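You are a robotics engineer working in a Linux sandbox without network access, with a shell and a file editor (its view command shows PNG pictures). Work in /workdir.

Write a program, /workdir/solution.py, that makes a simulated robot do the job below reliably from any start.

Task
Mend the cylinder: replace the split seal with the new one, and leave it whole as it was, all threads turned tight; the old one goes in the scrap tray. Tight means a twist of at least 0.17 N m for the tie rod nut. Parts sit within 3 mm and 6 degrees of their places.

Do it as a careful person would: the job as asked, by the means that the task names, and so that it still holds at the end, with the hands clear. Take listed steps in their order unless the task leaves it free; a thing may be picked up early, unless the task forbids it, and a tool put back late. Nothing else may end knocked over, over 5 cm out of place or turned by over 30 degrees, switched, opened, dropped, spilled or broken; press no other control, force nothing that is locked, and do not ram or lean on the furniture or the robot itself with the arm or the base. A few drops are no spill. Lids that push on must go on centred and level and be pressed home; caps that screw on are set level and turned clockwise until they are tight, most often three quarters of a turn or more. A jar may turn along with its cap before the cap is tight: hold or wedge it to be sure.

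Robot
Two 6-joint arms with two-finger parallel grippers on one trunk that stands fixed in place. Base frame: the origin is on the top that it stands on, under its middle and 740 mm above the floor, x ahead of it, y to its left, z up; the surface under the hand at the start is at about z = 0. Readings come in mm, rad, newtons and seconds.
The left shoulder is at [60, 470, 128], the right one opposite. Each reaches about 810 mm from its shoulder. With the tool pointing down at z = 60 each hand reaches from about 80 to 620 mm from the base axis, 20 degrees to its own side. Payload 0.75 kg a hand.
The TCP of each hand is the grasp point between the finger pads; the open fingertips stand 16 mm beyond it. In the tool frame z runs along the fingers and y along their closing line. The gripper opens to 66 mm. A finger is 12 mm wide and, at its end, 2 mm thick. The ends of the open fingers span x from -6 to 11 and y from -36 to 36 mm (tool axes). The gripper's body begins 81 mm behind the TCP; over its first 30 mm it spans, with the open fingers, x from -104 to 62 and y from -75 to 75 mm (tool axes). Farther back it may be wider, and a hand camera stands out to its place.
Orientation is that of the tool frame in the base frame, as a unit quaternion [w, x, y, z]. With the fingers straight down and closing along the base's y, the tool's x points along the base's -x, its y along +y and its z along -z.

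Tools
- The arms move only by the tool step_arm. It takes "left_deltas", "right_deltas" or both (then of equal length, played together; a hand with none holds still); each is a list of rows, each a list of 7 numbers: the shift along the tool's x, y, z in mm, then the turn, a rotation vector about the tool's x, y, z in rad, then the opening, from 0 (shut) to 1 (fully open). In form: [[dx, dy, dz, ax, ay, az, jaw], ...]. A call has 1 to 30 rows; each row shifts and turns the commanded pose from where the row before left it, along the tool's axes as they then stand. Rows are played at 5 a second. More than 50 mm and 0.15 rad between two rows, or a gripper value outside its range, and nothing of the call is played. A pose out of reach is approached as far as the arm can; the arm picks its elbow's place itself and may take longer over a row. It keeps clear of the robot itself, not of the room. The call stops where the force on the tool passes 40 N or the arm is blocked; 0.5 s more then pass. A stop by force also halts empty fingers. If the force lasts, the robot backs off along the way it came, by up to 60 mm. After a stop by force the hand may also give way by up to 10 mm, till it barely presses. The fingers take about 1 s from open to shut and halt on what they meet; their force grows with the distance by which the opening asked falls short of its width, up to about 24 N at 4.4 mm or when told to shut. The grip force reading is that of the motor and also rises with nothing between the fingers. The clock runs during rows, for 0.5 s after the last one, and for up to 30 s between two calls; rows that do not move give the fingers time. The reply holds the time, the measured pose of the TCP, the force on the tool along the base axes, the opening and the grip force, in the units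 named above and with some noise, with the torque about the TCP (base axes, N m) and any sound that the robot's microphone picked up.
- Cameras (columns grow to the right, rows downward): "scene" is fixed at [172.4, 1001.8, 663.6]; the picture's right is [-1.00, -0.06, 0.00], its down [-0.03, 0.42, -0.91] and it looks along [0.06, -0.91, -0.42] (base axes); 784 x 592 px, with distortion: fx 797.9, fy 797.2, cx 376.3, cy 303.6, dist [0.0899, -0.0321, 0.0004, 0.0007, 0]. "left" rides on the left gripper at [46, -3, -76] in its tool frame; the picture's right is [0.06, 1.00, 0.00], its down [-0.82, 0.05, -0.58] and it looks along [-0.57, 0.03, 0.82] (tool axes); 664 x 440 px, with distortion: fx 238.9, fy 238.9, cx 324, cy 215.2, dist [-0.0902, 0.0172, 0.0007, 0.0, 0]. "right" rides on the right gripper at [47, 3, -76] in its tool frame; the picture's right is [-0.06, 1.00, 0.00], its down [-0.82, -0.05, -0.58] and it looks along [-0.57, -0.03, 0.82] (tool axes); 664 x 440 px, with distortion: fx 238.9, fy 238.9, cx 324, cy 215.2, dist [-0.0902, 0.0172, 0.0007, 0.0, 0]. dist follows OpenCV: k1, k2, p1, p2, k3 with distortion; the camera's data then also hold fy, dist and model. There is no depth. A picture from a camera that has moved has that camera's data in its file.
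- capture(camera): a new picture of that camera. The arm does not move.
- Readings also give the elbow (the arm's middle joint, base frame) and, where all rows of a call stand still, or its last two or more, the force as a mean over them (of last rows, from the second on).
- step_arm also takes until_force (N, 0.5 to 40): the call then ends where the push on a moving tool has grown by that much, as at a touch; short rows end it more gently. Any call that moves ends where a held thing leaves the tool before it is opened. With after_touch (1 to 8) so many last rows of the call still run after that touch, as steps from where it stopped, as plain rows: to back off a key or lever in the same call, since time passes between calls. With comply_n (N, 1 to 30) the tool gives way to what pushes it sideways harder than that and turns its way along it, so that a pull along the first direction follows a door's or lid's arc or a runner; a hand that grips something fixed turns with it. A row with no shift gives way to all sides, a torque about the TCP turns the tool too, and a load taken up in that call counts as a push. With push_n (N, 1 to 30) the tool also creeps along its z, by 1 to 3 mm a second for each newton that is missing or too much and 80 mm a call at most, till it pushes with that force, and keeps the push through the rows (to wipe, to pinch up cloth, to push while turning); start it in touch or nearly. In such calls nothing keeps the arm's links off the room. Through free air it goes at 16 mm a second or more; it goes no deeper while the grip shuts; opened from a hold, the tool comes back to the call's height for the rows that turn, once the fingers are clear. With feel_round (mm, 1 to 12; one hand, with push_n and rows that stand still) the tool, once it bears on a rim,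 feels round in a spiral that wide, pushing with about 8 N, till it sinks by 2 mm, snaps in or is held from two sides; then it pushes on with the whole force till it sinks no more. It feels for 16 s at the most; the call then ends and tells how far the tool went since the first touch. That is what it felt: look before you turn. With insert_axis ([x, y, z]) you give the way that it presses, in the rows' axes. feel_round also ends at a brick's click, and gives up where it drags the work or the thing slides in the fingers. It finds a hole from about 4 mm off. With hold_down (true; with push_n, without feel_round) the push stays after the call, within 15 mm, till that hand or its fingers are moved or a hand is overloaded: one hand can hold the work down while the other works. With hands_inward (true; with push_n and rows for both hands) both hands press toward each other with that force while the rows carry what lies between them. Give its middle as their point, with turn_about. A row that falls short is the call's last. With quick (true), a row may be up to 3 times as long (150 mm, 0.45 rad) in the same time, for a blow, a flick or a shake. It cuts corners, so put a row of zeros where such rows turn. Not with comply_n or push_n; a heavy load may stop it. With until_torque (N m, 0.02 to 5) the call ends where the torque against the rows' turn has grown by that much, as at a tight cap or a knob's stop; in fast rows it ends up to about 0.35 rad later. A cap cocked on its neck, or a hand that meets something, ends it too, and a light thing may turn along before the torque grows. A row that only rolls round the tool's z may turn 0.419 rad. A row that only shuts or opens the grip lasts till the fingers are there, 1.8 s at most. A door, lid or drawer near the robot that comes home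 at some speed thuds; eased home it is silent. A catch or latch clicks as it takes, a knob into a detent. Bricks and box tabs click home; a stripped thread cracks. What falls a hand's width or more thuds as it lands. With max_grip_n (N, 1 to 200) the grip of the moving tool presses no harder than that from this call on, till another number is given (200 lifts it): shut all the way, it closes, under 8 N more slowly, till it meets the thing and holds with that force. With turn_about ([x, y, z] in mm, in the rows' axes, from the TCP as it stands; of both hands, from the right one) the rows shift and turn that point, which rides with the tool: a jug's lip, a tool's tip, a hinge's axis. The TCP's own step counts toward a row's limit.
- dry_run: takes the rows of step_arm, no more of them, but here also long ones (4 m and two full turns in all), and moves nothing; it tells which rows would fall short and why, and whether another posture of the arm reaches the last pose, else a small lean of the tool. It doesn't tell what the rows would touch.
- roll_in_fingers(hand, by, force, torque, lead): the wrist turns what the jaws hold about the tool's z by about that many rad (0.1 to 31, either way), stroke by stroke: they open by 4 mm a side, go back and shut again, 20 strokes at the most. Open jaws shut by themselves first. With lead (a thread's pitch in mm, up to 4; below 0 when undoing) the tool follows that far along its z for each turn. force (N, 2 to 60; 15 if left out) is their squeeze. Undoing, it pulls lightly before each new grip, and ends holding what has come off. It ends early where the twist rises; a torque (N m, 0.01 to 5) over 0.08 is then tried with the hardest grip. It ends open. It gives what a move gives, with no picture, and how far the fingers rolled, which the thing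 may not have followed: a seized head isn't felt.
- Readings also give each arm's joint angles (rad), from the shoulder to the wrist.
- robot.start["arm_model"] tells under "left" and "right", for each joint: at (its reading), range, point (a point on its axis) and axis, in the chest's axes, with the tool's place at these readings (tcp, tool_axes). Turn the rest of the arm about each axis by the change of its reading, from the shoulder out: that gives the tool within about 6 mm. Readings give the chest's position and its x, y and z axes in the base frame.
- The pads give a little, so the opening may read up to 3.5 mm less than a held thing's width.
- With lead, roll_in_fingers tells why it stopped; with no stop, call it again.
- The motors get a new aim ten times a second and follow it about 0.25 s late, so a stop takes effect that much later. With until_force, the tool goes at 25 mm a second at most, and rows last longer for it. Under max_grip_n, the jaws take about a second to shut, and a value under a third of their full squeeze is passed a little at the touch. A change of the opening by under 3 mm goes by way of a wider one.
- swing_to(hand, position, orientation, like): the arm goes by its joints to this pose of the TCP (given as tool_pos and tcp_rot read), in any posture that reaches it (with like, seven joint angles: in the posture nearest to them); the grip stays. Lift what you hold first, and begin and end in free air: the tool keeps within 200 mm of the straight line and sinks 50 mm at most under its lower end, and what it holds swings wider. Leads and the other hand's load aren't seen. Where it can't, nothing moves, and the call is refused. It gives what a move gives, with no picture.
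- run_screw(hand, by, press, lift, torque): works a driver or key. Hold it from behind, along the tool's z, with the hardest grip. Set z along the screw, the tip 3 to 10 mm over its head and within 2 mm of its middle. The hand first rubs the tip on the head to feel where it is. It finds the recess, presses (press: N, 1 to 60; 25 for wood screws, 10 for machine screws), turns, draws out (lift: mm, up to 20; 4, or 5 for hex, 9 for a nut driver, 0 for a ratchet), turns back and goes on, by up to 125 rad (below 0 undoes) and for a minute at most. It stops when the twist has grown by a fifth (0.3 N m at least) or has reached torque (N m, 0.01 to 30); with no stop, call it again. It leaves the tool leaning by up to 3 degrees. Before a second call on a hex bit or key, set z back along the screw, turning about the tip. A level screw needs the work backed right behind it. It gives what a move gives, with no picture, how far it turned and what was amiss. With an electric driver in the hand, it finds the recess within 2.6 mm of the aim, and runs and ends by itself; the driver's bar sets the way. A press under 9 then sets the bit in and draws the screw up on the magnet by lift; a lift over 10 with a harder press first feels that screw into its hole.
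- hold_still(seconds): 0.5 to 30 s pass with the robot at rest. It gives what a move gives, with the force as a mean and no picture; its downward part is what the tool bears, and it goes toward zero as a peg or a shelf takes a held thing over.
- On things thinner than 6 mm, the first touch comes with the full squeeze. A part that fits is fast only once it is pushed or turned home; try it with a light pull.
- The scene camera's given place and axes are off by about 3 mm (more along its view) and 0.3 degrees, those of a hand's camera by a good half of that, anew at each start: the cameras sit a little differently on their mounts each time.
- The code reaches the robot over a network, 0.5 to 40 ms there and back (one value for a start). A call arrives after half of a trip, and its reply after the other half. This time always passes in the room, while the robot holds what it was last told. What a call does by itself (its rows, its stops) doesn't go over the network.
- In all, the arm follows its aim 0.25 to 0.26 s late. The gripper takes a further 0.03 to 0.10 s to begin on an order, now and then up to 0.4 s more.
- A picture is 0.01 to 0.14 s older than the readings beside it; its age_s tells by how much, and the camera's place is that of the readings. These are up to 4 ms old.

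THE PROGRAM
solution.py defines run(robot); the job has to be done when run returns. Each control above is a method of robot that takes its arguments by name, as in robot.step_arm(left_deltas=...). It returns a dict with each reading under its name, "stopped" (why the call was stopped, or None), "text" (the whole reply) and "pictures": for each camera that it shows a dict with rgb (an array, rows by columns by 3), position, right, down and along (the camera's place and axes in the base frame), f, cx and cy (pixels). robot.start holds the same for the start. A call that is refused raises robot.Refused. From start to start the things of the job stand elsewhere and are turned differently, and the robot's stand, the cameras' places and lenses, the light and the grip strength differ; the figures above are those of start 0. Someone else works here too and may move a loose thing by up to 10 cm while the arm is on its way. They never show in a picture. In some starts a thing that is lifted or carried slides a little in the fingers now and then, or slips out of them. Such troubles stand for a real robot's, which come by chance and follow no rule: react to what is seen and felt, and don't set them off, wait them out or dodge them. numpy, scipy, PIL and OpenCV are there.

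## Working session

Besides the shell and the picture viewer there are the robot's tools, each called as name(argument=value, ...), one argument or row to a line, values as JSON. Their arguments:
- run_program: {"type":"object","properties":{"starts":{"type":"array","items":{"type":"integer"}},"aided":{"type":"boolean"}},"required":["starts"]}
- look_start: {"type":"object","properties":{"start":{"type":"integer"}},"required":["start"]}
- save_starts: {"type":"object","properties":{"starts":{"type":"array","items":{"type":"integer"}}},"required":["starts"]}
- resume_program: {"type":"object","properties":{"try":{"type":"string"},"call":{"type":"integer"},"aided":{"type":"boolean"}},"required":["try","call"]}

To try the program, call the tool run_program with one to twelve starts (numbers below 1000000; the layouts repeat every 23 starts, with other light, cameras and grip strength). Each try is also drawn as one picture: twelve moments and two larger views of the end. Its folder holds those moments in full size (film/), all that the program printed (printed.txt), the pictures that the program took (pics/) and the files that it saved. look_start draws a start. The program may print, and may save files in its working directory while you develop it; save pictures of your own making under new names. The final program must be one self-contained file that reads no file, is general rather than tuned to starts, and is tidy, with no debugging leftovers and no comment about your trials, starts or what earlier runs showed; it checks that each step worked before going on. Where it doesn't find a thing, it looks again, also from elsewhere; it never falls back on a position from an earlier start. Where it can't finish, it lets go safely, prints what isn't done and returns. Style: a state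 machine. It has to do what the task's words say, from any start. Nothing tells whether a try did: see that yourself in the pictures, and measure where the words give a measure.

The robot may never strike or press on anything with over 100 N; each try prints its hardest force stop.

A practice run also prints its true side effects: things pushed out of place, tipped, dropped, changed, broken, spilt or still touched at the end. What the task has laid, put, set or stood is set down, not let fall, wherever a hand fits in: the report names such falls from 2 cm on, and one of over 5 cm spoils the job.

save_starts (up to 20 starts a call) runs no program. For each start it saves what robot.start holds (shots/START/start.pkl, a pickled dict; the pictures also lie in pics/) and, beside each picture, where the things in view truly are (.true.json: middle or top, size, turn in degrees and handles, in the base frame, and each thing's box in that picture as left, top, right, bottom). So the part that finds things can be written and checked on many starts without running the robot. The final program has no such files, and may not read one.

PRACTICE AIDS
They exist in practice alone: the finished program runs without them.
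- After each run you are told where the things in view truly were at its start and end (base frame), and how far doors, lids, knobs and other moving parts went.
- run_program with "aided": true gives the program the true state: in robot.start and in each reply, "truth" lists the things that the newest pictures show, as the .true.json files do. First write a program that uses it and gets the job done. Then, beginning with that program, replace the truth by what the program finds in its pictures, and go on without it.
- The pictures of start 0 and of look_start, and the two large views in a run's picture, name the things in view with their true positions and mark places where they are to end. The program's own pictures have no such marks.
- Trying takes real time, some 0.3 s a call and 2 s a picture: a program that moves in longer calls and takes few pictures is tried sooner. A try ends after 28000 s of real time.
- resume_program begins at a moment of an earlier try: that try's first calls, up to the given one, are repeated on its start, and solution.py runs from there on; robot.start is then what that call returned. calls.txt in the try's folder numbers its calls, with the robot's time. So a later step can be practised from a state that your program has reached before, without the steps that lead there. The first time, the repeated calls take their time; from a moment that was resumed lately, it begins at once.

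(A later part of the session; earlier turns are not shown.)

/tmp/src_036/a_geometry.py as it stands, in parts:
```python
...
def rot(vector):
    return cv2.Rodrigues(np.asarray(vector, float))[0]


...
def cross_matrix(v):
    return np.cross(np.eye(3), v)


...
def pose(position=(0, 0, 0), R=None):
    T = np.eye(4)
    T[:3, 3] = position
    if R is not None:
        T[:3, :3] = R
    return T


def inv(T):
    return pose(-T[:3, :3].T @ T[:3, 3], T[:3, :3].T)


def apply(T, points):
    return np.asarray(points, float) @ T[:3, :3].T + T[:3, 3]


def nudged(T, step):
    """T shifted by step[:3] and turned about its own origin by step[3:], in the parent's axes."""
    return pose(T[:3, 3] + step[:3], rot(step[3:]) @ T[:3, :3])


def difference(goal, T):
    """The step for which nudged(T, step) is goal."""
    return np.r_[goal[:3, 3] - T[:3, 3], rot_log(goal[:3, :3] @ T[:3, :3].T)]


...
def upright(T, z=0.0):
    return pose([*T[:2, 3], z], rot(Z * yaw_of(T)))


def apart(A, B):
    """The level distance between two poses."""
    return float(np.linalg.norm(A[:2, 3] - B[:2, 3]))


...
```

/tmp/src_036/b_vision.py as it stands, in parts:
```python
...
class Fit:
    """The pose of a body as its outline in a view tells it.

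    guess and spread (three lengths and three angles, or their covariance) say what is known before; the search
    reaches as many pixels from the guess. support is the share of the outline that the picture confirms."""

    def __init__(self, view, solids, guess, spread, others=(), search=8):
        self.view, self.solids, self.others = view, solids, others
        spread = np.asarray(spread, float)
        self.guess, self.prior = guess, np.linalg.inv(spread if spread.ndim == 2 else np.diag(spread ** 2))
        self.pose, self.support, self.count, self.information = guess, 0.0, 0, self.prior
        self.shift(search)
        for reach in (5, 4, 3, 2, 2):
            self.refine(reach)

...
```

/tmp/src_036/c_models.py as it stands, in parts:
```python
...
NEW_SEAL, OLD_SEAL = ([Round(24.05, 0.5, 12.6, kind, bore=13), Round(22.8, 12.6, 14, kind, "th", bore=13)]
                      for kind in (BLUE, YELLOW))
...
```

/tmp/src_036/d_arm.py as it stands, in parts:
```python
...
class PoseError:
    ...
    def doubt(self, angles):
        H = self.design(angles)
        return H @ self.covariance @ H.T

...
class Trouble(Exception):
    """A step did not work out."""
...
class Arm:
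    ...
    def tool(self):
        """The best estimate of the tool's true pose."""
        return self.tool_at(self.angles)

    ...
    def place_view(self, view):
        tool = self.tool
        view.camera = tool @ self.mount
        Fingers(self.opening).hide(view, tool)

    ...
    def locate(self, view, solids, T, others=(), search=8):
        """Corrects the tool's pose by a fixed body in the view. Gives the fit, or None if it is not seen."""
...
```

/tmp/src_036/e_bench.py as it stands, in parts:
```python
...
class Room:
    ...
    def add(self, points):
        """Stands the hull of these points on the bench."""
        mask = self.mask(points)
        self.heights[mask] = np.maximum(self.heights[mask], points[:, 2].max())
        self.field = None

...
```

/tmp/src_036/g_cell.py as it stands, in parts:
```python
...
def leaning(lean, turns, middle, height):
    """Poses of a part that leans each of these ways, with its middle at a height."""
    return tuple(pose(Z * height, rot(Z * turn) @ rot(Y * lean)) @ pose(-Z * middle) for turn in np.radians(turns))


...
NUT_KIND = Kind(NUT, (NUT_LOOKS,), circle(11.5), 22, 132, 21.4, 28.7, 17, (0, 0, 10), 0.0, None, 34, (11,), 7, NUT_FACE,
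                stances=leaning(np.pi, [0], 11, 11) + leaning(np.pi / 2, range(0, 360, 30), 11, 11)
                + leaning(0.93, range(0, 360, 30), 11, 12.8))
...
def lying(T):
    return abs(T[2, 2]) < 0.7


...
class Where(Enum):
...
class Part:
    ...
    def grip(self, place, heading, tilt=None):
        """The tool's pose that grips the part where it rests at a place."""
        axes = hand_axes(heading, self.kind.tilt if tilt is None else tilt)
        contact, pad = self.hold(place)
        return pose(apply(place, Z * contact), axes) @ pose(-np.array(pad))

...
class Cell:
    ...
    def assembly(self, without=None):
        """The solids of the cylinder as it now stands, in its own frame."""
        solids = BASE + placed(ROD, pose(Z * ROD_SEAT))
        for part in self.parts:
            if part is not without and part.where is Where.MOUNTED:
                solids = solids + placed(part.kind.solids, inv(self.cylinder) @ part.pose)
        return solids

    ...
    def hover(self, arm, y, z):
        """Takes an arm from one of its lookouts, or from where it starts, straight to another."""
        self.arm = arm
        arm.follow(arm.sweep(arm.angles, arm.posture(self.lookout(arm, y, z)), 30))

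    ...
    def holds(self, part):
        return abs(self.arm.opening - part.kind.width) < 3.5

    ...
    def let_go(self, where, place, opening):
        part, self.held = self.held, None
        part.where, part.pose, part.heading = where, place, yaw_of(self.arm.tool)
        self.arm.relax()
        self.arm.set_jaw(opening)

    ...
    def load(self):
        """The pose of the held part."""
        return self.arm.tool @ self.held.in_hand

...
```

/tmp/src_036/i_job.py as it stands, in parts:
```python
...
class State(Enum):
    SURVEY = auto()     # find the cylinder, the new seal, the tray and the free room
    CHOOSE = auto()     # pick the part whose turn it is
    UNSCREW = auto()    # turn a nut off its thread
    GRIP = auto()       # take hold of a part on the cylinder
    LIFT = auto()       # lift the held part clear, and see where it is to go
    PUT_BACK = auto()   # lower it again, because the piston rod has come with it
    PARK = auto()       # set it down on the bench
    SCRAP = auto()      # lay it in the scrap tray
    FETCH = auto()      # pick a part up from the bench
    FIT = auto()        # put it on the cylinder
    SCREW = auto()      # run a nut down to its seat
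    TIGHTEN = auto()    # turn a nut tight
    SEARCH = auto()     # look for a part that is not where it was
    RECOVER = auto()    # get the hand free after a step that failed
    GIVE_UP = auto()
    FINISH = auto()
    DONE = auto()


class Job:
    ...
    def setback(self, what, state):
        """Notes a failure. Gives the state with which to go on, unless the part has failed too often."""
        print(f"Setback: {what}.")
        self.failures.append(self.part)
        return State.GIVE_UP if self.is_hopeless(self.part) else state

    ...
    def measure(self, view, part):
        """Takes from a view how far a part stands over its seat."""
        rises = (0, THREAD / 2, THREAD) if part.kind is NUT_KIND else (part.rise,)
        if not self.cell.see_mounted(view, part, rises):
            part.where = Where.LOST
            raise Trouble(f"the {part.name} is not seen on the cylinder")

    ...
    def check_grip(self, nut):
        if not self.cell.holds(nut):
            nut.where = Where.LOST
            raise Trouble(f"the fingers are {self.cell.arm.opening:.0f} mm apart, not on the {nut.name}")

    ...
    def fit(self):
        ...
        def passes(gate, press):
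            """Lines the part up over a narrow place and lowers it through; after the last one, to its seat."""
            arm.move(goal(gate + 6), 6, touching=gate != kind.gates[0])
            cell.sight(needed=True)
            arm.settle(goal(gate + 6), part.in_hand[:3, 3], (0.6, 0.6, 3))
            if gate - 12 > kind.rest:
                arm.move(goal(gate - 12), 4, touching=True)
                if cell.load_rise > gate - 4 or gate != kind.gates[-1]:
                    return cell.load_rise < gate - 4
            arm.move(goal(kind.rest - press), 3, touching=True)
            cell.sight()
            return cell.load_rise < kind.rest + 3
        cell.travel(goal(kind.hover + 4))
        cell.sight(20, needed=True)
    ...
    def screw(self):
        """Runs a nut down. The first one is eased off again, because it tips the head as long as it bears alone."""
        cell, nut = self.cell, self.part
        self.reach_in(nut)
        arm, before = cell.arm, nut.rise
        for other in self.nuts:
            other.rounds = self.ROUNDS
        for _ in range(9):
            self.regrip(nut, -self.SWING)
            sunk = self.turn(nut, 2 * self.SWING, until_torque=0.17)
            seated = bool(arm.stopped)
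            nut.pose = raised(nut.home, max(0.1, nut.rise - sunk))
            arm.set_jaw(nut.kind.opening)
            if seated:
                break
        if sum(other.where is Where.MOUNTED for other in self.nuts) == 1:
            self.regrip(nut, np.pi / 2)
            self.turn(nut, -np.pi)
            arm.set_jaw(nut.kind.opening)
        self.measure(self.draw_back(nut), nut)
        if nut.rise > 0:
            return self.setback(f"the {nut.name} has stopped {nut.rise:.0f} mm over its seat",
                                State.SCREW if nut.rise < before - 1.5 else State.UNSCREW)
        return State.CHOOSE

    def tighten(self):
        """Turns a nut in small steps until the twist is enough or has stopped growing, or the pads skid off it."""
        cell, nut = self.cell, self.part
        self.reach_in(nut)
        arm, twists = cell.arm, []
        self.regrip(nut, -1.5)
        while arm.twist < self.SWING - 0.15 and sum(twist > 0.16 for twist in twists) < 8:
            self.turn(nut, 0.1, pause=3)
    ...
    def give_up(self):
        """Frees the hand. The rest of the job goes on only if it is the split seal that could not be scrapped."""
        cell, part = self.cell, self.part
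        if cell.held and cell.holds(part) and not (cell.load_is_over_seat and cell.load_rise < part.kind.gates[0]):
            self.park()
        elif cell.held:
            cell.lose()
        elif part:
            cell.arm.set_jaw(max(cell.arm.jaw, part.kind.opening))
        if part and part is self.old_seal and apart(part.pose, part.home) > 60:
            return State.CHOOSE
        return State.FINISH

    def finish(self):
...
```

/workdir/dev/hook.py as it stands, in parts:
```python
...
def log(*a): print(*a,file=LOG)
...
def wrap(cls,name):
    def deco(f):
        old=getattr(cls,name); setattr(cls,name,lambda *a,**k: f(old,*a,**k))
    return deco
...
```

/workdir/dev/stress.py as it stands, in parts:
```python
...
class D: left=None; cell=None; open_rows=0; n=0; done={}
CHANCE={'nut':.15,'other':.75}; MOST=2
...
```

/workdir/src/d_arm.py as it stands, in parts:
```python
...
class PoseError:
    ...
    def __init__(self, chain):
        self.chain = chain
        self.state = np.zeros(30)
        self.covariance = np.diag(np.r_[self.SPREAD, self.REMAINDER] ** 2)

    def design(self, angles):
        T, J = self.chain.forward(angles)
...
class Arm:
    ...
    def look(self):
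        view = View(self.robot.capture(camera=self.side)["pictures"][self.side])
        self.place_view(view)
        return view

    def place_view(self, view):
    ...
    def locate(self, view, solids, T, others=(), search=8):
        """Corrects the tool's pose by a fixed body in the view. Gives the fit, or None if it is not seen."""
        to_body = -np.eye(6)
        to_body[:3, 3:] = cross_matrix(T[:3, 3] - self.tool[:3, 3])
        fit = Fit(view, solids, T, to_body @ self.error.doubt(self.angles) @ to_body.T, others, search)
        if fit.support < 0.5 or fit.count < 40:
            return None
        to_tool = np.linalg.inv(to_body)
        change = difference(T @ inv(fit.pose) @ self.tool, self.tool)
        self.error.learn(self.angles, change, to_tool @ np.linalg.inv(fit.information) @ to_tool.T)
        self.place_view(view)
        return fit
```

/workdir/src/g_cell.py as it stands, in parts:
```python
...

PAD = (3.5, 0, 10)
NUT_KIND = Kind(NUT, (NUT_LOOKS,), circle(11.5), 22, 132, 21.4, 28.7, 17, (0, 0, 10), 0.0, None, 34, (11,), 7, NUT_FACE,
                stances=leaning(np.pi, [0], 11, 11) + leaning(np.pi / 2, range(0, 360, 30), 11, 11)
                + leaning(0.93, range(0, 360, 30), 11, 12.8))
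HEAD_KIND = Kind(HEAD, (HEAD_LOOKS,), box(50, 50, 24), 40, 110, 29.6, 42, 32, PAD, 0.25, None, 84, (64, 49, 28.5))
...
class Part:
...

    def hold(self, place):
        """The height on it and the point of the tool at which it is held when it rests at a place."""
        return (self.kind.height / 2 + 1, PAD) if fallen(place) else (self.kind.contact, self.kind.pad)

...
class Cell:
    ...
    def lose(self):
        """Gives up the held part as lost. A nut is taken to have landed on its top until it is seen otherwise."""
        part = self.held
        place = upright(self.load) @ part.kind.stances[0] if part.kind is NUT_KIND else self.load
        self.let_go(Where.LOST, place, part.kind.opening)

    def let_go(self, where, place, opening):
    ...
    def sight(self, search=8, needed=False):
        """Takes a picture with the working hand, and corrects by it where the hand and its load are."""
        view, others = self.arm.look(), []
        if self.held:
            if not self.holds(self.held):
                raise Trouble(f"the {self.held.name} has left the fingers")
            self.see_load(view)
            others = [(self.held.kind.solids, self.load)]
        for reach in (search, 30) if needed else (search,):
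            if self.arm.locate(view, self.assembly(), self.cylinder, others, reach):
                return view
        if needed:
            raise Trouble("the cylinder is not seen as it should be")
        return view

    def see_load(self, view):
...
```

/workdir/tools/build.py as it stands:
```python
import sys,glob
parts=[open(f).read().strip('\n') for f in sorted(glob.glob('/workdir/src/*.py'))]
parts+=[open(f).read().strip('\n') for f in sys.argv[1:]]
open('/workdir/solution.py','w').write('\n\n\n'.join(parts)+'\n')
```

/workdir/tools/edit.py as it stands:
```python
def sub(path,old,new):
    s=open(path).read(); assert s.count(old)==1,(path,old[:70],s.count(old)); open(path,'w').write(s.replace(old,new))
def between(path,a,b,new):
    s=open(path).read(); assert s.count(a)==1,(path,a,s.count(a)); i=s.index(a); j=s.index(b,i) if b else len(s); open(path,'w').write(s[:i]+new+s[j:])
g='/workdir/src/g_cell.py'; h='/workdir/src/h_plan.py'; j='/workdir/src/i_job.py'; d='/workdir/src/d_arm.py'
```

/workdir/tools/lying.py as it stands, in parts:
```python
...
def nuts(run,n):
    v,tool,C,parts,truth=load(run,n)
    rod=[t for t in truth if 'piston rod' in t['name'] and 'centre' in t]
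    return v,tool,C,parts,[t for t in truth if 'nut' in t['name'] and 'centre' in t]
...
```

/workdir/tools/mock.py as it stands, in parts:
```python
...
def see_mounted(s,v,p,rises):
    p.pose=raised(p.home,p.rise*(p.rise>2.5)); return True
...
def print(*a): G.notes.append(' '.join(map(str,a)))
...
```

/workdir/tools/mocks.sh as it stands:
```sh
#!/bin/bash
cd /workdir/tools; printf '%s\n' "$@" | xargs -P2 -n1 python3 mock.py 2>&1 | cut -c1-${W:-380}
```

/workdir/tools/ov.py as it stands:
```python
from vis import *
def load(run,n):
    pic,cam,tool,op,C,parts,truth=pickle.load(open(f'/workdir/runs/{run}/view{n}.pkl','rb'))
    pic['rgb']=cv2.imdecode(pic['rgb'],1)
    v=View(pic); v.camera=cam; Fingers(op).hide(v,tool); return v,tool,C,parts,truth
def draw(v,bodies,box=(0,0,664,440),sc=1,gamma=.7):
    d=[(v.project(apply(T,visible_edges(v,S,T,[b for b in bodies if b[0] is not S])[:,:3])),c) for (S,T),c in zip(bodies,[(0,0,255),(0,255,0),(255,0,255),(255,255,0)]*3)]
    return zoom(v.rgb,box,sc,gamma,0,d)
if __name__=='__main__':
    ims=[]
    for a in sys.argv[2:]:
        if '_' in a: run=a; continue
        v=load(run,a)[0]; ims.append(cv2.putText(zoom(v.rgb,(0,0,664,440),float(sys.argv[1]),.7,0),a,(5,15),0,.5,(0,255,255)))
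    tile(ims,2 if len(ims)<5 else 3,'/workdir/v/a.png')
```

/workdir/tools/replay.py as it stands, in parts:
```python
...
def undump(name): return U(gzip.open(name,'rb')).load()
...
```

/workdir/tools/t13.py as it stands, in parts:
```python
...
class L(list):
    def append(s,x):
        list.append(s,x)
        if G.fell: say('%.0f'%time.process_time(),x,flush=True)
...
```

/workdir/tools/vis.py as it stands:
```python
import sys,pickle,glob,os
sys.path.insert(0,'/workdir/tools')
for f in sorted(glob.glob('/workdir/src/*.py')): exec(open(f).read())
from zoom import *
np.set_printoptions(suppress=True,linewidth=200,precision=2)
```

```bash
cd /workdir/tools && python3 - <<'E'
from edit import *
b='/workdir/src/b_vision.py'
sub(b,"""    guess and spread (three lengths and three angles, or their covariance) say what is known before; the search
    reaches as many pixels from the guess. support is the share of the outline that the picture confirms.\"\"\"

    def __init__(self, view, solids, guess, spread, others=(), search=8):""","""    guess and spread (three lengths and three angles, or their covariance) say what is known before. The search
    begins at an offset from the guess, and reaches as many pixels from there. support is the share of the outline
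    that the picture confirms.\"\"\"

    def __init__(self, view, solids, guess, spread, others=(), search=8, offset=(0,) * 6):""")
sub(b,"self.pose, self.support, self.count, self.information = guess, 0.0, 0, self.prior","self.pose, self.support, self.count, self.information = nudged(guess, offset), 0.0, 0, self.prior")
E
grep -n "def nudged" -A5 ../src/a_geometry.py
cat > t65.py <<'E'
from replay import *
np.set_printoptions(suppress=True,linewidth=250,precision=1)
for c in pickle.load(open('/tmp/hover.pkl','rb')):
    if '166' not in c['run'] or c['n'] not in(351,404): continue
    job,_=undump(f"/workdir/runs/{c['run']}/state{c['n0']}.pkl"); cell=job.cell
    v=load(c['run'],c['n'])[0]; tool=c['pre']; v.camera=tool@c['mount']; T=c['C']
    tb=-np.eye(6); tb[:3,3:]=cross_matrix(T[:3,3]-tool[:3,3]); S=tb@c['doubt']@tb.T; others=[(NEW_SEAL,tool@c['inh'])]
    def res(f):
        t=T@inv(f.pose)@tool; d=difference(f.pose,T); return '%.2f/%d'%(f.support,f.count),'m %.1f'%np.sqrt(d@f.prior@d),c['true']-(t@c['inh'])[:3,3],difference(t,tool)*[1,1,1,57.3,57.3,57.3]
    print(c['n'],*res(Fit(v,cell.assembly(),T,S,others,20)))
    rng=np.random.default_rng(0); fs=[Fit(v,cell.assembly(),T,S*4,others,6,offset=rng.multivariate_normal(np.zeros(6),S*4)) for _ in range(60)]
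    for f in sorted(fs,key=lambda f:-f.support)[:12]: print('    ',*res(f))
E
python3 t65.py
```

```text
54:def nudged(T, step):
55-    """T shifted by step[:3] and turned about its own origin by step[3:], in the parent's axes."""
56-    return pose(T[:3, 3] + step[:3], rot(step[3:]) @ T[:3, :3])
57-
58-
59-def difference(goal, T):
351 0.63/71 m 1.7 [-0.2  0.6  0.2] [ 0.3 -2.1 -1.8  0.1 -0.1 -0. ]
     0.68/71 m 1.2 [-0.6  1.3  0.7] [ 0.5 -3.  -2.3  0.4 -0.3  0.3]
     0.68/71 m 1.2 [-0.6  1.3  0.7] [ 0.6 -3.  -2.3  0.4 -0.3  0.3]
     0.68/71 m 1.2 [-0.6  1.3  0.7] [ 0.6 -3.  -2.3  0.4 -0.3  0.3]
     0.67/72 m 1.2 [-0.6  1.3  0.7] [ 0.6 -3.  -2.3  0.4 -0.3  0.3]
     0.67/72 m 1.2 [-0.6  1.3  0.7] [ 0.6 -3.  -2.3  0.4 -0.3  0.3]
     0.67/72 m 1.2 [-0.6  1.3  0.7] [ 0.6 -3.  -2.3  0.4 -0.3  0.3]
     0.67/72 m 1.2 [-0.6  1.3  0.7] [ 0.6 -3.  -2.3  0.4 -0.3  0.3]
     0.67/72 m 1.2 [-0.6  1.3  0.7] [ 0.6 -3.  -2.3  0.4 -0.3  0.3]
     0.67/72 m 1.2 [-0.6  1.3  0.7] [ 0.6 -3.  -2.3  0.4 -0.3  0.3]
     0.66/71 m 1.2 [-0.6  1.3  0.7] [ 0.6 -3.  -2.3  0.4 -0.3  0.3]
     0.66/71 m 1.2 [-0.6  1.3  0.7] [ 0.6 -3.  -2.3  0.4 -0.3  0.3]
     0.66/71 m 1.2 [-0.6  1.3  0.7] [ 0.6 -3.  -2.3  0.4 -0.3  0.3]
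404 0.45/71 m 0.3 [ 2.8 -1.4 -2.6] [-0.2  0.1  0.1 -0.1  0.1 -0. ]
     0.57/65 m 1.4 [ 0.4  0.2 -2.2] [ 2.  -1.5 -0.3  0.1 -0.6  0. ]
     0.57/65 m 1.4 [ 0.4  0.2 -2.2] [ 2.  -1.5 -0.3  0.1 -0.6  0. ]
     0.57/65 m 1.4 [ 0.4  0.2 -2.2] [ 2.  -1.5 -0.3  0.1 -0.6  0. ]
     0.57/65 m 1.4 [ 0.5  0.1 -2.2] [ 1.9 -1.5 -0.3  0.1 -0.6  0.1]
     0.57/65 m 1.4 [ 0.5  0.1 -2.2] [ 1.9 -1.5 -0.3  0.1 -0.6  0.1]
     0.57/65 m 1.4 [ 0.4  0.2 -2.2] [ 2.  -1.5 -0.3  0.1 -0.6  0. ]
     0.57/65 m 1.4 [ 0.5  0.1 -2.2] [ 1.9 -1.5 -0.3  0.1 -0.6  0.1]
     0.57/65 m 1.4 [ 0.4  0.2 -2.2] [ 2.  -1.5 -0.3  0.1 -0.6  0. ]
     0.57/65 m 1.4 [ 0.4  0.2 -2.2] [ 2.  -1.5 -0.3  0.1 -0.6  0. ]
     0.55/65 m 1.4 [ 0.5  0.1 -2.2] [ 1.9 -1.5 -0.3  0.1 -0.6  0.1]
     0.55/65 m 1.4 [ 0.4  0.2 -2.2] [ 2.  -1.5 -0.3  0.1 -0.6  0. ]
     0.55/65 m 1.4 [ 0.4  0.2 -2.2] [ 2.  -1.5 -0.4  0.1 -0.6  0. ]
```

```bash
cd /workdir/tools && cat > t66.py <<'E'
from replay import *
np.set_printoptions(suppress=True,linewidth=250,precision=1)
half=int(sys.argv[1]); rng=np.random.default_rng(half); out=[]
cases=[c for c in pickle.load(open('/tmp/hover.pkl','rb')) if '166' not in c['run'] or c['n']==351]
t0=time.process_time()
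for c in cases[half::2]:
    job,_=undump(f"/workdir/runs/{c['run']}/state{c['n0']}.pkl"); cell=job.cell; v=load(c['run'],c['n'])[0]; T=c['C']; A=cell.assembly()
    for rep in range(8):
        tool=nudged(c['pre'],rng.multivariate_normal(np.zeros(6),c['doubt'])); v.camera=tool@c['mount']
        tb=-np.eye(6); tb[:3,3:]=cross_matrix(T[:3,3]-tool[:3,3]); S=tb@c['doubt']@tb.T*1.5; others=[(NEW_SEAL,tool@c['inh'])]
        def res(f):
            d=difference(f.pose,T); return f.support,np.sqrt(d@f.prior@d),np.linalg.norm(c['true']-(T@inv(f.pose)@tool@c['inh'])[:3,3])
        r=[res(Fit(v,A,T,S,others,20))]
        for size,search in ((2,1),(3,6)):
            r+=[res(Fit(v,A,T,S,others,search,np.r_[size*w,0,0,0])) for w in (*np.eye(3),*-np.eye(3))]
        out.append(r)
np.save(f'/tmp/mc{half}.npy',out); print(time.process_time()-t0,len(out))
E
(python3 t66.py 0 & python3 t66.py 1; wait); cat > t67.py <<'E'
import numpy as np
a=np.vstack([np.load(f'/tmp/mc{k}.npy') for k in (0,1)]); n=np.arange(len(a))
def rep(name,r): print(name,'bad accepted',((r[:,2]>2.2)&(r[:,0]>=.5)).sum(),'rejected',(r[:,0]<.5).sum(),'mean err %.2f'%r[r[:,0]>=.5,2].mean(),'of',len(r))
rep('single',a[:,0])
for name,idx in (('2/1',[0,*range(1,7)]),('3/6',[0,*range(7,13)]),('all',list(range(13)))):
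  for lam in (0,.02):
    for thr in (.7,.8,2):
        b=a[:,idx]; r=b[n,(b[...,0]-lam*b[...,1]).argmax(1)]; r=np.where((a[:,0,0]<thr)[:,None],r,a[:,0]); rep(f'{name} lam {lam} thr {thr}',r)
E
python3 t67.py
```

```text
79.59927062999999 216
80.175222998 216
single bad accepted 27 rejected 5 mean err 1.16 of 432
2/1 lam 0 thr 0.7 bad accepted 26 rejected 1 mean err 1.16 of 432
2/1 lam 0 thr 0.8 bad accepted 26 rejected 1 mean err 1.16 of 432
2/1 lam 0 thr 2 bad accepted 26 rejected 1 mean err 1.16 of 432
2/1 lam 0.02 thr 0.7 bad accepted 26 rejected 1 mean err 1.16 of 432
2/1 lam 0.02 thr 0.8 bad accepted 26 rejected 1 mean err 1.16 of 432
2/1 lam 0.02 thr 2 bad accepted 26 rejected 1 mean err 1.16 of 432
3/6 lam 0 thr 0.7 bad accepted 25 rejected 1 mean err 1.15 of 432
3/6 lam 0 thr 0.8 bad accepted 26 rejected 1 mean err 1.15 of 432
3/6 lam 0 thr 2 bad accepted 26 rejected 1 mean err 1.15 of 432
3/6 lam 0.02 thr 0.7 bad accepted 26 rejected 1 mean err 1.16 of 432
3/6 lam 0.02 thr 0.8 bad accepted 27 rejected 1 mean err 1.16 of 432
3/6 lam 0.02 thr 2 bad accepted 27 rejected 1 mean err 1.16 of 432
all lam 0 thr 0.7 bad accepted 25 rejected 1 mean err 1.15 of 432
all lam 0 thr 0.8 bad accepted 26 rejected 1 mean err 1.15 of 432
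all lam 0 thr 2 bad accepted 26 rejected 1 mean err 1.15 of 432
all lam 0.02 thr 0.7 bad accepted 26 rejected 1 mean err 1.16 of 432
all lam 0.02 thr 0.8 bad accepted 27 rejected 1 mean err 1.16 of 432
all lam 0.02 thr 2 bad accepted 27 rejected 1 mean err 1.16 of 432
```

```bash
cd /workdir/tools && sed -e "s/if '166' not in c\['run'\] or c\['n'\]==351/if '166' in c['run'] and c['n']==351/" -e "s/cases\[half::2\]/cases/" -e "s/range(8)/range(30)/" -e "s/np.zeros(6),c\['doubt'\])/np.zeros(6),c['doubt']*.1)/" -e "s/tb.T\*1.5/tb.T/" t66.py > t68.py && (python3 t68.py 0 & python3 t68.py 1; wait) && python3 t67.py | grep -v "thr 0.8"
```

```text
12.091074982 30
12.582519829999999 30
single bad accepted 28 rejected 4 mean err 2.11 of 60
2/1 lam 0 thr 0.7 bad accepted 5 rejected 0 mean err 1.00 of 60
2/1 lam 0 thr 2 bad accepted 5 rejected 0 mean err 1.00 of 60
2/1 lam 0.02 thr 0.7 bad accepted 11 rejected 0 mean err 1.18 of 60
2/1 lam 0.02 thr 2 bad accepted 11 rejected 0 mean err 1.18 of 60
3/6 lam 0 thr 0.7 bad accepted 5 rejected 0 mean err 0.93 of 60
3/6 lam 0 thr 2 bad accepted 5 rejected 0 mean err 0.93 of 60
3/6 lam 0.02 thr 0.7 bad accepted 7 rejected 0 mean err 1.01 of 60
3/6 lam 0.02 thr 2 bad accepted 7 rejected 0 mean err 1.01 of 60
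all lam 0 thr 0.7 bad accepted 6 rejected 0 mean err 1.02 of 60
all lam 0 thr 2 bad accepted 6 rejected 0 mean err 1.02 of 60
all lam 0.02 thr 0.7 bad accepted 10 rejected 0 mean err 1.14 of 60
all lam 0.02 thr 2 bad accepted 10 rejected 0 mean err 1.14 of 60
```

```bash
cd /workdir/tools && python3 - <<'E'
from edit import *
sub(d,"""        self.covariance = np.diag(np.r_[self.SPREAD, self.REMAINDER] ** 2)

""","""        self.covariance = np.zeros((30, 30))
        self.forget(1)

    def forget(self, share):
        \"\"\"Adds this share of the doubt that there is before anything has been seen.\"\"\"
        self.covariance += share * np.diag(np.r_[self.SPREAD, self.REMAINDER] ** 2)

""")
sub(d,"""        \"\"\"Corrects the tool's pose by a fixed body in the view. Gives the fit, or None if it is not seen.\"\"\"
""","""        \"\"\"Corrects the tool's pose by a fixed body in the view. Tells whether the body is seen.\"\"\"
""")
sub(d,"""        fit = Fit(view, solids, T, to_body @ self.error.doubt(self.angles) @ to_body.T, others, search)
        if fit.support < 0.5 or fit.count < 40:
            return None
""","""        spread = to_body @ self.error.doubt(self.angles) @ to_body.T
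        fit = Fit(view, solids, T, spread, others, search)
        if fit.support < 0.7 and fit.count >= 40:
            fits = [Fit(view, solids, T, spread, others, 6, step * way) for way in np.eye(6)[:3] for step in (-3, 3)]
            fit = max(fit, *fits, key=lambda f: f.support * (f.count >= 40))
        if fit.support < 0.5 or fit.count < 40:
            return False
""")
sub(d,"""        self.place_view(view)
        return fit
""" if False else """to_tool.T)
        self.place_view(view)
        return fit""","""to_tool.T)
        self.place_view(view)
        return True""")
sub(g,"""        for reach in (search, 30) if needed else (search,):
            if self.arm.locate(view, self.assembly(), self.cylinder, others, reach):
                return view
        if needed:
            raise Trouble("the cylinder is not seen as it should be")
        return view
""","""        if not self.arm.locate(view, self.assembly(), self.cylinder, others, search) and needed:
            self.arm.error.forget(0.03)
            if not self.arm.locate(view, self.assembly(), self.cylinder, others, 30):
                raise Trouble("the cylinder is not seen as it should be")
        return view
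""")
sub(g,"""    def hold(self, place):
""","""    def note_fall(self):
        \"\"\"Gives it up as lost. A nut is taken to have landed on its top until it is seen otherwise.\"\"\"
        self.where = Where.LOST
        if self.kind is NUT_KIND:
            self.pose = upright(self.pose) @ UPSIDE_DOWN

    def hold(self, place):
""")
sub(g,"""        \"\"\"Gives up the held part as lost. A nut is taken to have landed on its top until it is seen otherwise.\"\"\"
        part = self.held
        place = upright(self.load) @ part.kind.stances[0] if part.kind is NUT_KIND else self.load
        self.let_go(Where.LOST, place, part.kind.opening)
""","""        part = self.held
        self.let_go(Where.LOST, self.load, part.kind.opening)
        part.note_fall()
""")
sub(g,"""PAD = (3.5, 0, 10)
""","""PAD = (3.5, 0, 10)
UPSIDE_DOWN = pose(Z * 22, rot(Y * np.pi))      # a nut on its top
""")
sub(g,"""                stances=leaning(np.pi, [0], 11, 11) + leaning(np.pi / 2, range(0, 360, 30), 11, 11)
                + leaning(0.93, range(0, 360, 30), 11, 12.8))""","""                stances=(UPSIDE_DOWN, *leaning(np.pi / 2, range(0, 360, 30), 11, 11),
                         *leaning(0.93, range(0, 360, 30), 11, 12.8)))""")
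sub(j,"""        if not self.cell.see_mounted(view, part, rises):
            part.where = Where.LOST
""","""        if not self.cell.see_mounted(view, part, rises):
            part.note_fall()
""")
sub(j,"""        if not self.cell.holds(nut):
            nut.where = Where.LOST
""","""        if not self.cell.holds(nut):
            nut.note_fall()
""")
sub(j,"""            return cell.load_rise < kind.rest + 3
""","""            return cell.load_rise < kind.rest + 3 and (kind is not NUT_KIND or apart(cell.load, part.home) < 2)
""")
sub(j,"""                                State.SCREW if nut.rise < before - 1.5 else State.UNSCREW)
        return State.CHOOSE
""","""                                State.SCREW if nut.rise < before - 1.5 else State.UNSCREW)
        if before == 0 and not seated:
            return self.setback(f"the {nut.name} turns freely on its seat", State.TAKE_BACK)
        return State.CHOOSE

    def take_back(self):
        onward = self.grip()
        self.part.in_hand = self.part.in_hand @ UPSIDE_DOWN
        return onward
""")
sub(j,"""    TIGHTEN = auto()    # turn a nut tight
""","""    TAKE_BACK = auto()  # take off a nut that finds no thread, because it is upside down
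    TIGHTEN = auto()    # turn a nut tight
""")
sub(j,"""        \"\"\"Frees the hand. The rest of the job goes on only if it is the split seal that could not be scrapped.\"\"\"
""","""        \"\"\"Frees the hand. The rest of the job goes on if it does not hang on this part.\"\"\"
""")
sub(j,"""        if part and part is self.old_seal and apart(part.pose, part.home) > 60:
            return State.CHOOSE
        return State.FINISH
""","""        return State.CHOOSE if part and self.can_do_without(part) else State.FINISH

    def can_do_without(self, part):
        if part.kind is NUT_KIND:
            return part.where is not Where.MOUNTED or self.old_seal.where is not Where.MOUNTED
        return part is self.old_seal and apart(part.pose, part.home) > 60
""")
E
cd /workdir; grep -n "locate(" src/*.py dev/hook.py tools/mock.py; awk 'length>120' src/*.py; cat dev/nutdrop.py; cat dev/stress.py
```

```text
src/d_arm.py:307:    def locate(self, view, solids, T, others=(), search=8):
src/g_cell.py:364:        if not self.arm.locate(view, self.assembly(), self.cylinder, others, search) and needed:
src/g_cell.py:366:            if not self.arm.locate(view, self.assembly(), self.cylinder, others, 30):
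S=int(os.getcwd().split('start')[-1]); RNG=np.random.default_rng(S+1000*int(os.getcwd().split('/')[-1][:3]))
class D: done=set()
if S>=200:
    @wrap(Job,'lift')
    def _(old,job):
        cell,part,arm=job.cell,job.part,job.cell.arm; over=cell.load_is_over_seat; new=old(job)
        if over and part.kind is NUT_KIND and part.name not in D.done and len(D.done)<3 and new is State.PARK:
            D.done.add(part.name); inward=unit(cell.cylinder[:3,3]*[1,1,0]-part.home[:3,3]*[1,1,0]); way=rot(Z*RNG.uniform(-1.3,1.3))@inward
            arm.move(nudged(arm.tool,np.r_[way*RNG.uniform(3,9)-Z*RNG.uniform(0,10),np.cross(Z,way)*RNG.uniform(0,.2)]),8)
            arm.send([[0,0,0,0,0,0,30/66]]); arm.set_jaw(0); R.hold_still(seconds=1.5); R.capture(camera='scene')
            log('#### DROP',R.n,part.name,'from',(cell.load[:3,3]-cell.cylinder[:3,3]).round(),'truth',R.true('tie rod nut'),'cyl',cell.cylinder[:2,3]+shift(cell)[:2])
            raise Trouble('dropped')
        return new
    @wrap(Job,'step')
    def _(old,job,state):
        if state is State.GRIP and job.part is job.head and job.old_seal.where is Where.MOUNTED:
            job.cell.fixtures.add(apply(job.new_seal.pose,job.new_seal.hull))
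            job.old_seal.where=Where.SCRAPPED; job.new_seal.where=Where.MOUNTED; job.new_seal.pose=job.new_seal.home; return State.CHOOSE
        return old(job,state)
    Job.PATIENCE=6
S=int(os.getcwd().split('start')[-1]); RNG=np.random.default_rng(S+1000*int(os.getcwd().split('/')[-1][:3]))
class D: left=None; cell=None; open_rows=0; n=0; done={}
CHANCE={'nut':.15,'other':.75}; MOST=2
@wrap(Cell,'take')
def _(old,cell,part):
    old(cell,part); D.cell=cell; key=(part.name,apart(part.pose,part.home)<12); D.key=key
    D.left=RNG.uniform(30,280) if RNG.random()<CHANCE['nut' if part.kind is NUT_KIND else 'other'] and D.done.get(key,0)<MOST and not fallen(part.pose) else None
@wrap(Arm,'rows')
def _(old,arm,commands):
    rows=old(arm,commands)
    for r in rows[len(rows)-D.open_rows:]: r[6]=min(1,(arm.opening+9)/66)
    return rows
@wrap(Arm,'play')
def _(old,arm,path,*a,**k):
    cell=D.cell
    if D.left is None or not cell.held: return old(arm,path,*a,**k)
    P=np.array([arm.tool_at(q)[:3,3] for q in (arm.angles,*path)]); d=np.cumsum(np.linalg.norm(np.diff(P,axis=0),axis=1))
    if d[-1]<D.left: D.left-=d[-1]; return old(arm,path,*a,**k)
    i=int(np.searchsorted(d,D.left)); path=(path+path[-1:]*2)[:min(30,i+3)]; D.left=None; D.open_rows=3; part=cell.held; D.done[D.key]=D.done.get(D.key,0)+1
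    try: old(arm,path,*a,**k)
    finally: D.open_rows=0
    arm.set_jaw(0); R.hold_still(seconds=1.5); R.capture(camera='scene')
    log('#### DROP',R.n,part.name,'off' if D.key[1] else 'on','from',(cell.load[:3,3]-cell.cylinder[:3,3]).round(),'truth',R.true(tname(part),cell.load[:3,3]*[1,1,0]),'cyl',cell.cylinder[:2,3]+shift(cell)[:2])
    raise Trouble('dropped')
@wrap(Job,'step')
def _(old,job,state):
    if state in (State.SCREW,State.TIGHTEN) and len([n for n in job.nuts if n.where is Where.MOUNTED])>=1: log('#### REACHED NUTS'); return State.DONE
    return old(job,state)
```

```bash
cd /workdir && cat > dev/invert.py <<'E'
if S in (184,185):
    CHANCE.update(nut=0,other=0); Job.ROUNDS=1; D.stage=0; D.stop=False
    @wrap(Job,'choose')
    def _(old,job):
        n=job.nuts[0]
        if D.stage==0 and n.where is Where.ON_BENCH:
            job.cell.fixtures.add(apply(job.new_seal.pose,job.new_seal.hull))
            job.old_seal.where=Where.SCRAPPED; job.new_seal.where=Where.MOUNTED; job.new_seal.pose=job.new_seal.home
            n.pose=n.pose@UPSIDE_DOWN; D.stage=1
        return old(job)
    @wrap(Cell,'see_standing')
    def _(old,cell,views,part,reach):
        if D.stage==2 and lying(part.pose): part.pose=part.pose@UPSIDE_DOWN
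        ok=old(cell,views,part,reach)
        if D.stage in (1,2) and lying(part.pose): part.pose=part.pose@UPSIDE_DOWN; D.stage=2; log('#### FLIPPED')
        elif D.stage==2: D.stage=3
        return ok
E
sed -i "s/^CHANCE=.*/CHANCE={'nut':.2,'other':.55}; MOST=1; D.stop=True/; s/    if state in (State.SCREW,State.TIGHTEN) and/    if D.stop and state in (State.SCREW,State.TIGHTEN) and/" dev/stress.py && python3 tools/build.py && tools/mocks.sh 25 30/2/1/1 | cut -c1-200 && python3 tools/build.py dev/hook.py dev/stress.py dev/invert.py
```

```text
OK  25/None cyl [ 235. -100.] tray [ 199. -348.] seal [175.   9.] steps 90 link 50  elbow 0.95 cpu 28
    GRIP split seal r [230. -95.] h-45 t1.0; SCRAP split seal r [ 200. -350.] h120 t0.6; FETCH new seal l [171.  16.] h-60 t1.0; FIT new seal l [205. -70.] h-45 t1.0
OK  30/2 cyl [ 244. -106.] tray [ 190. -286.] seal [296.  19.] steps 128 link 38  elbow 0.84 cpu 42
    FELL nut 1 [-161. -115.   11.] lean 1.6 az -41; FETCH nut 1 r [  90. -200.] h90 t0.0; FETCH nut 1 r [  86. -218.] h49 t0.0; PARK nut 1 r [  87. -198.] h170 t0.0; FETCH nut 1 r [  92. -191.] h80 t0
```

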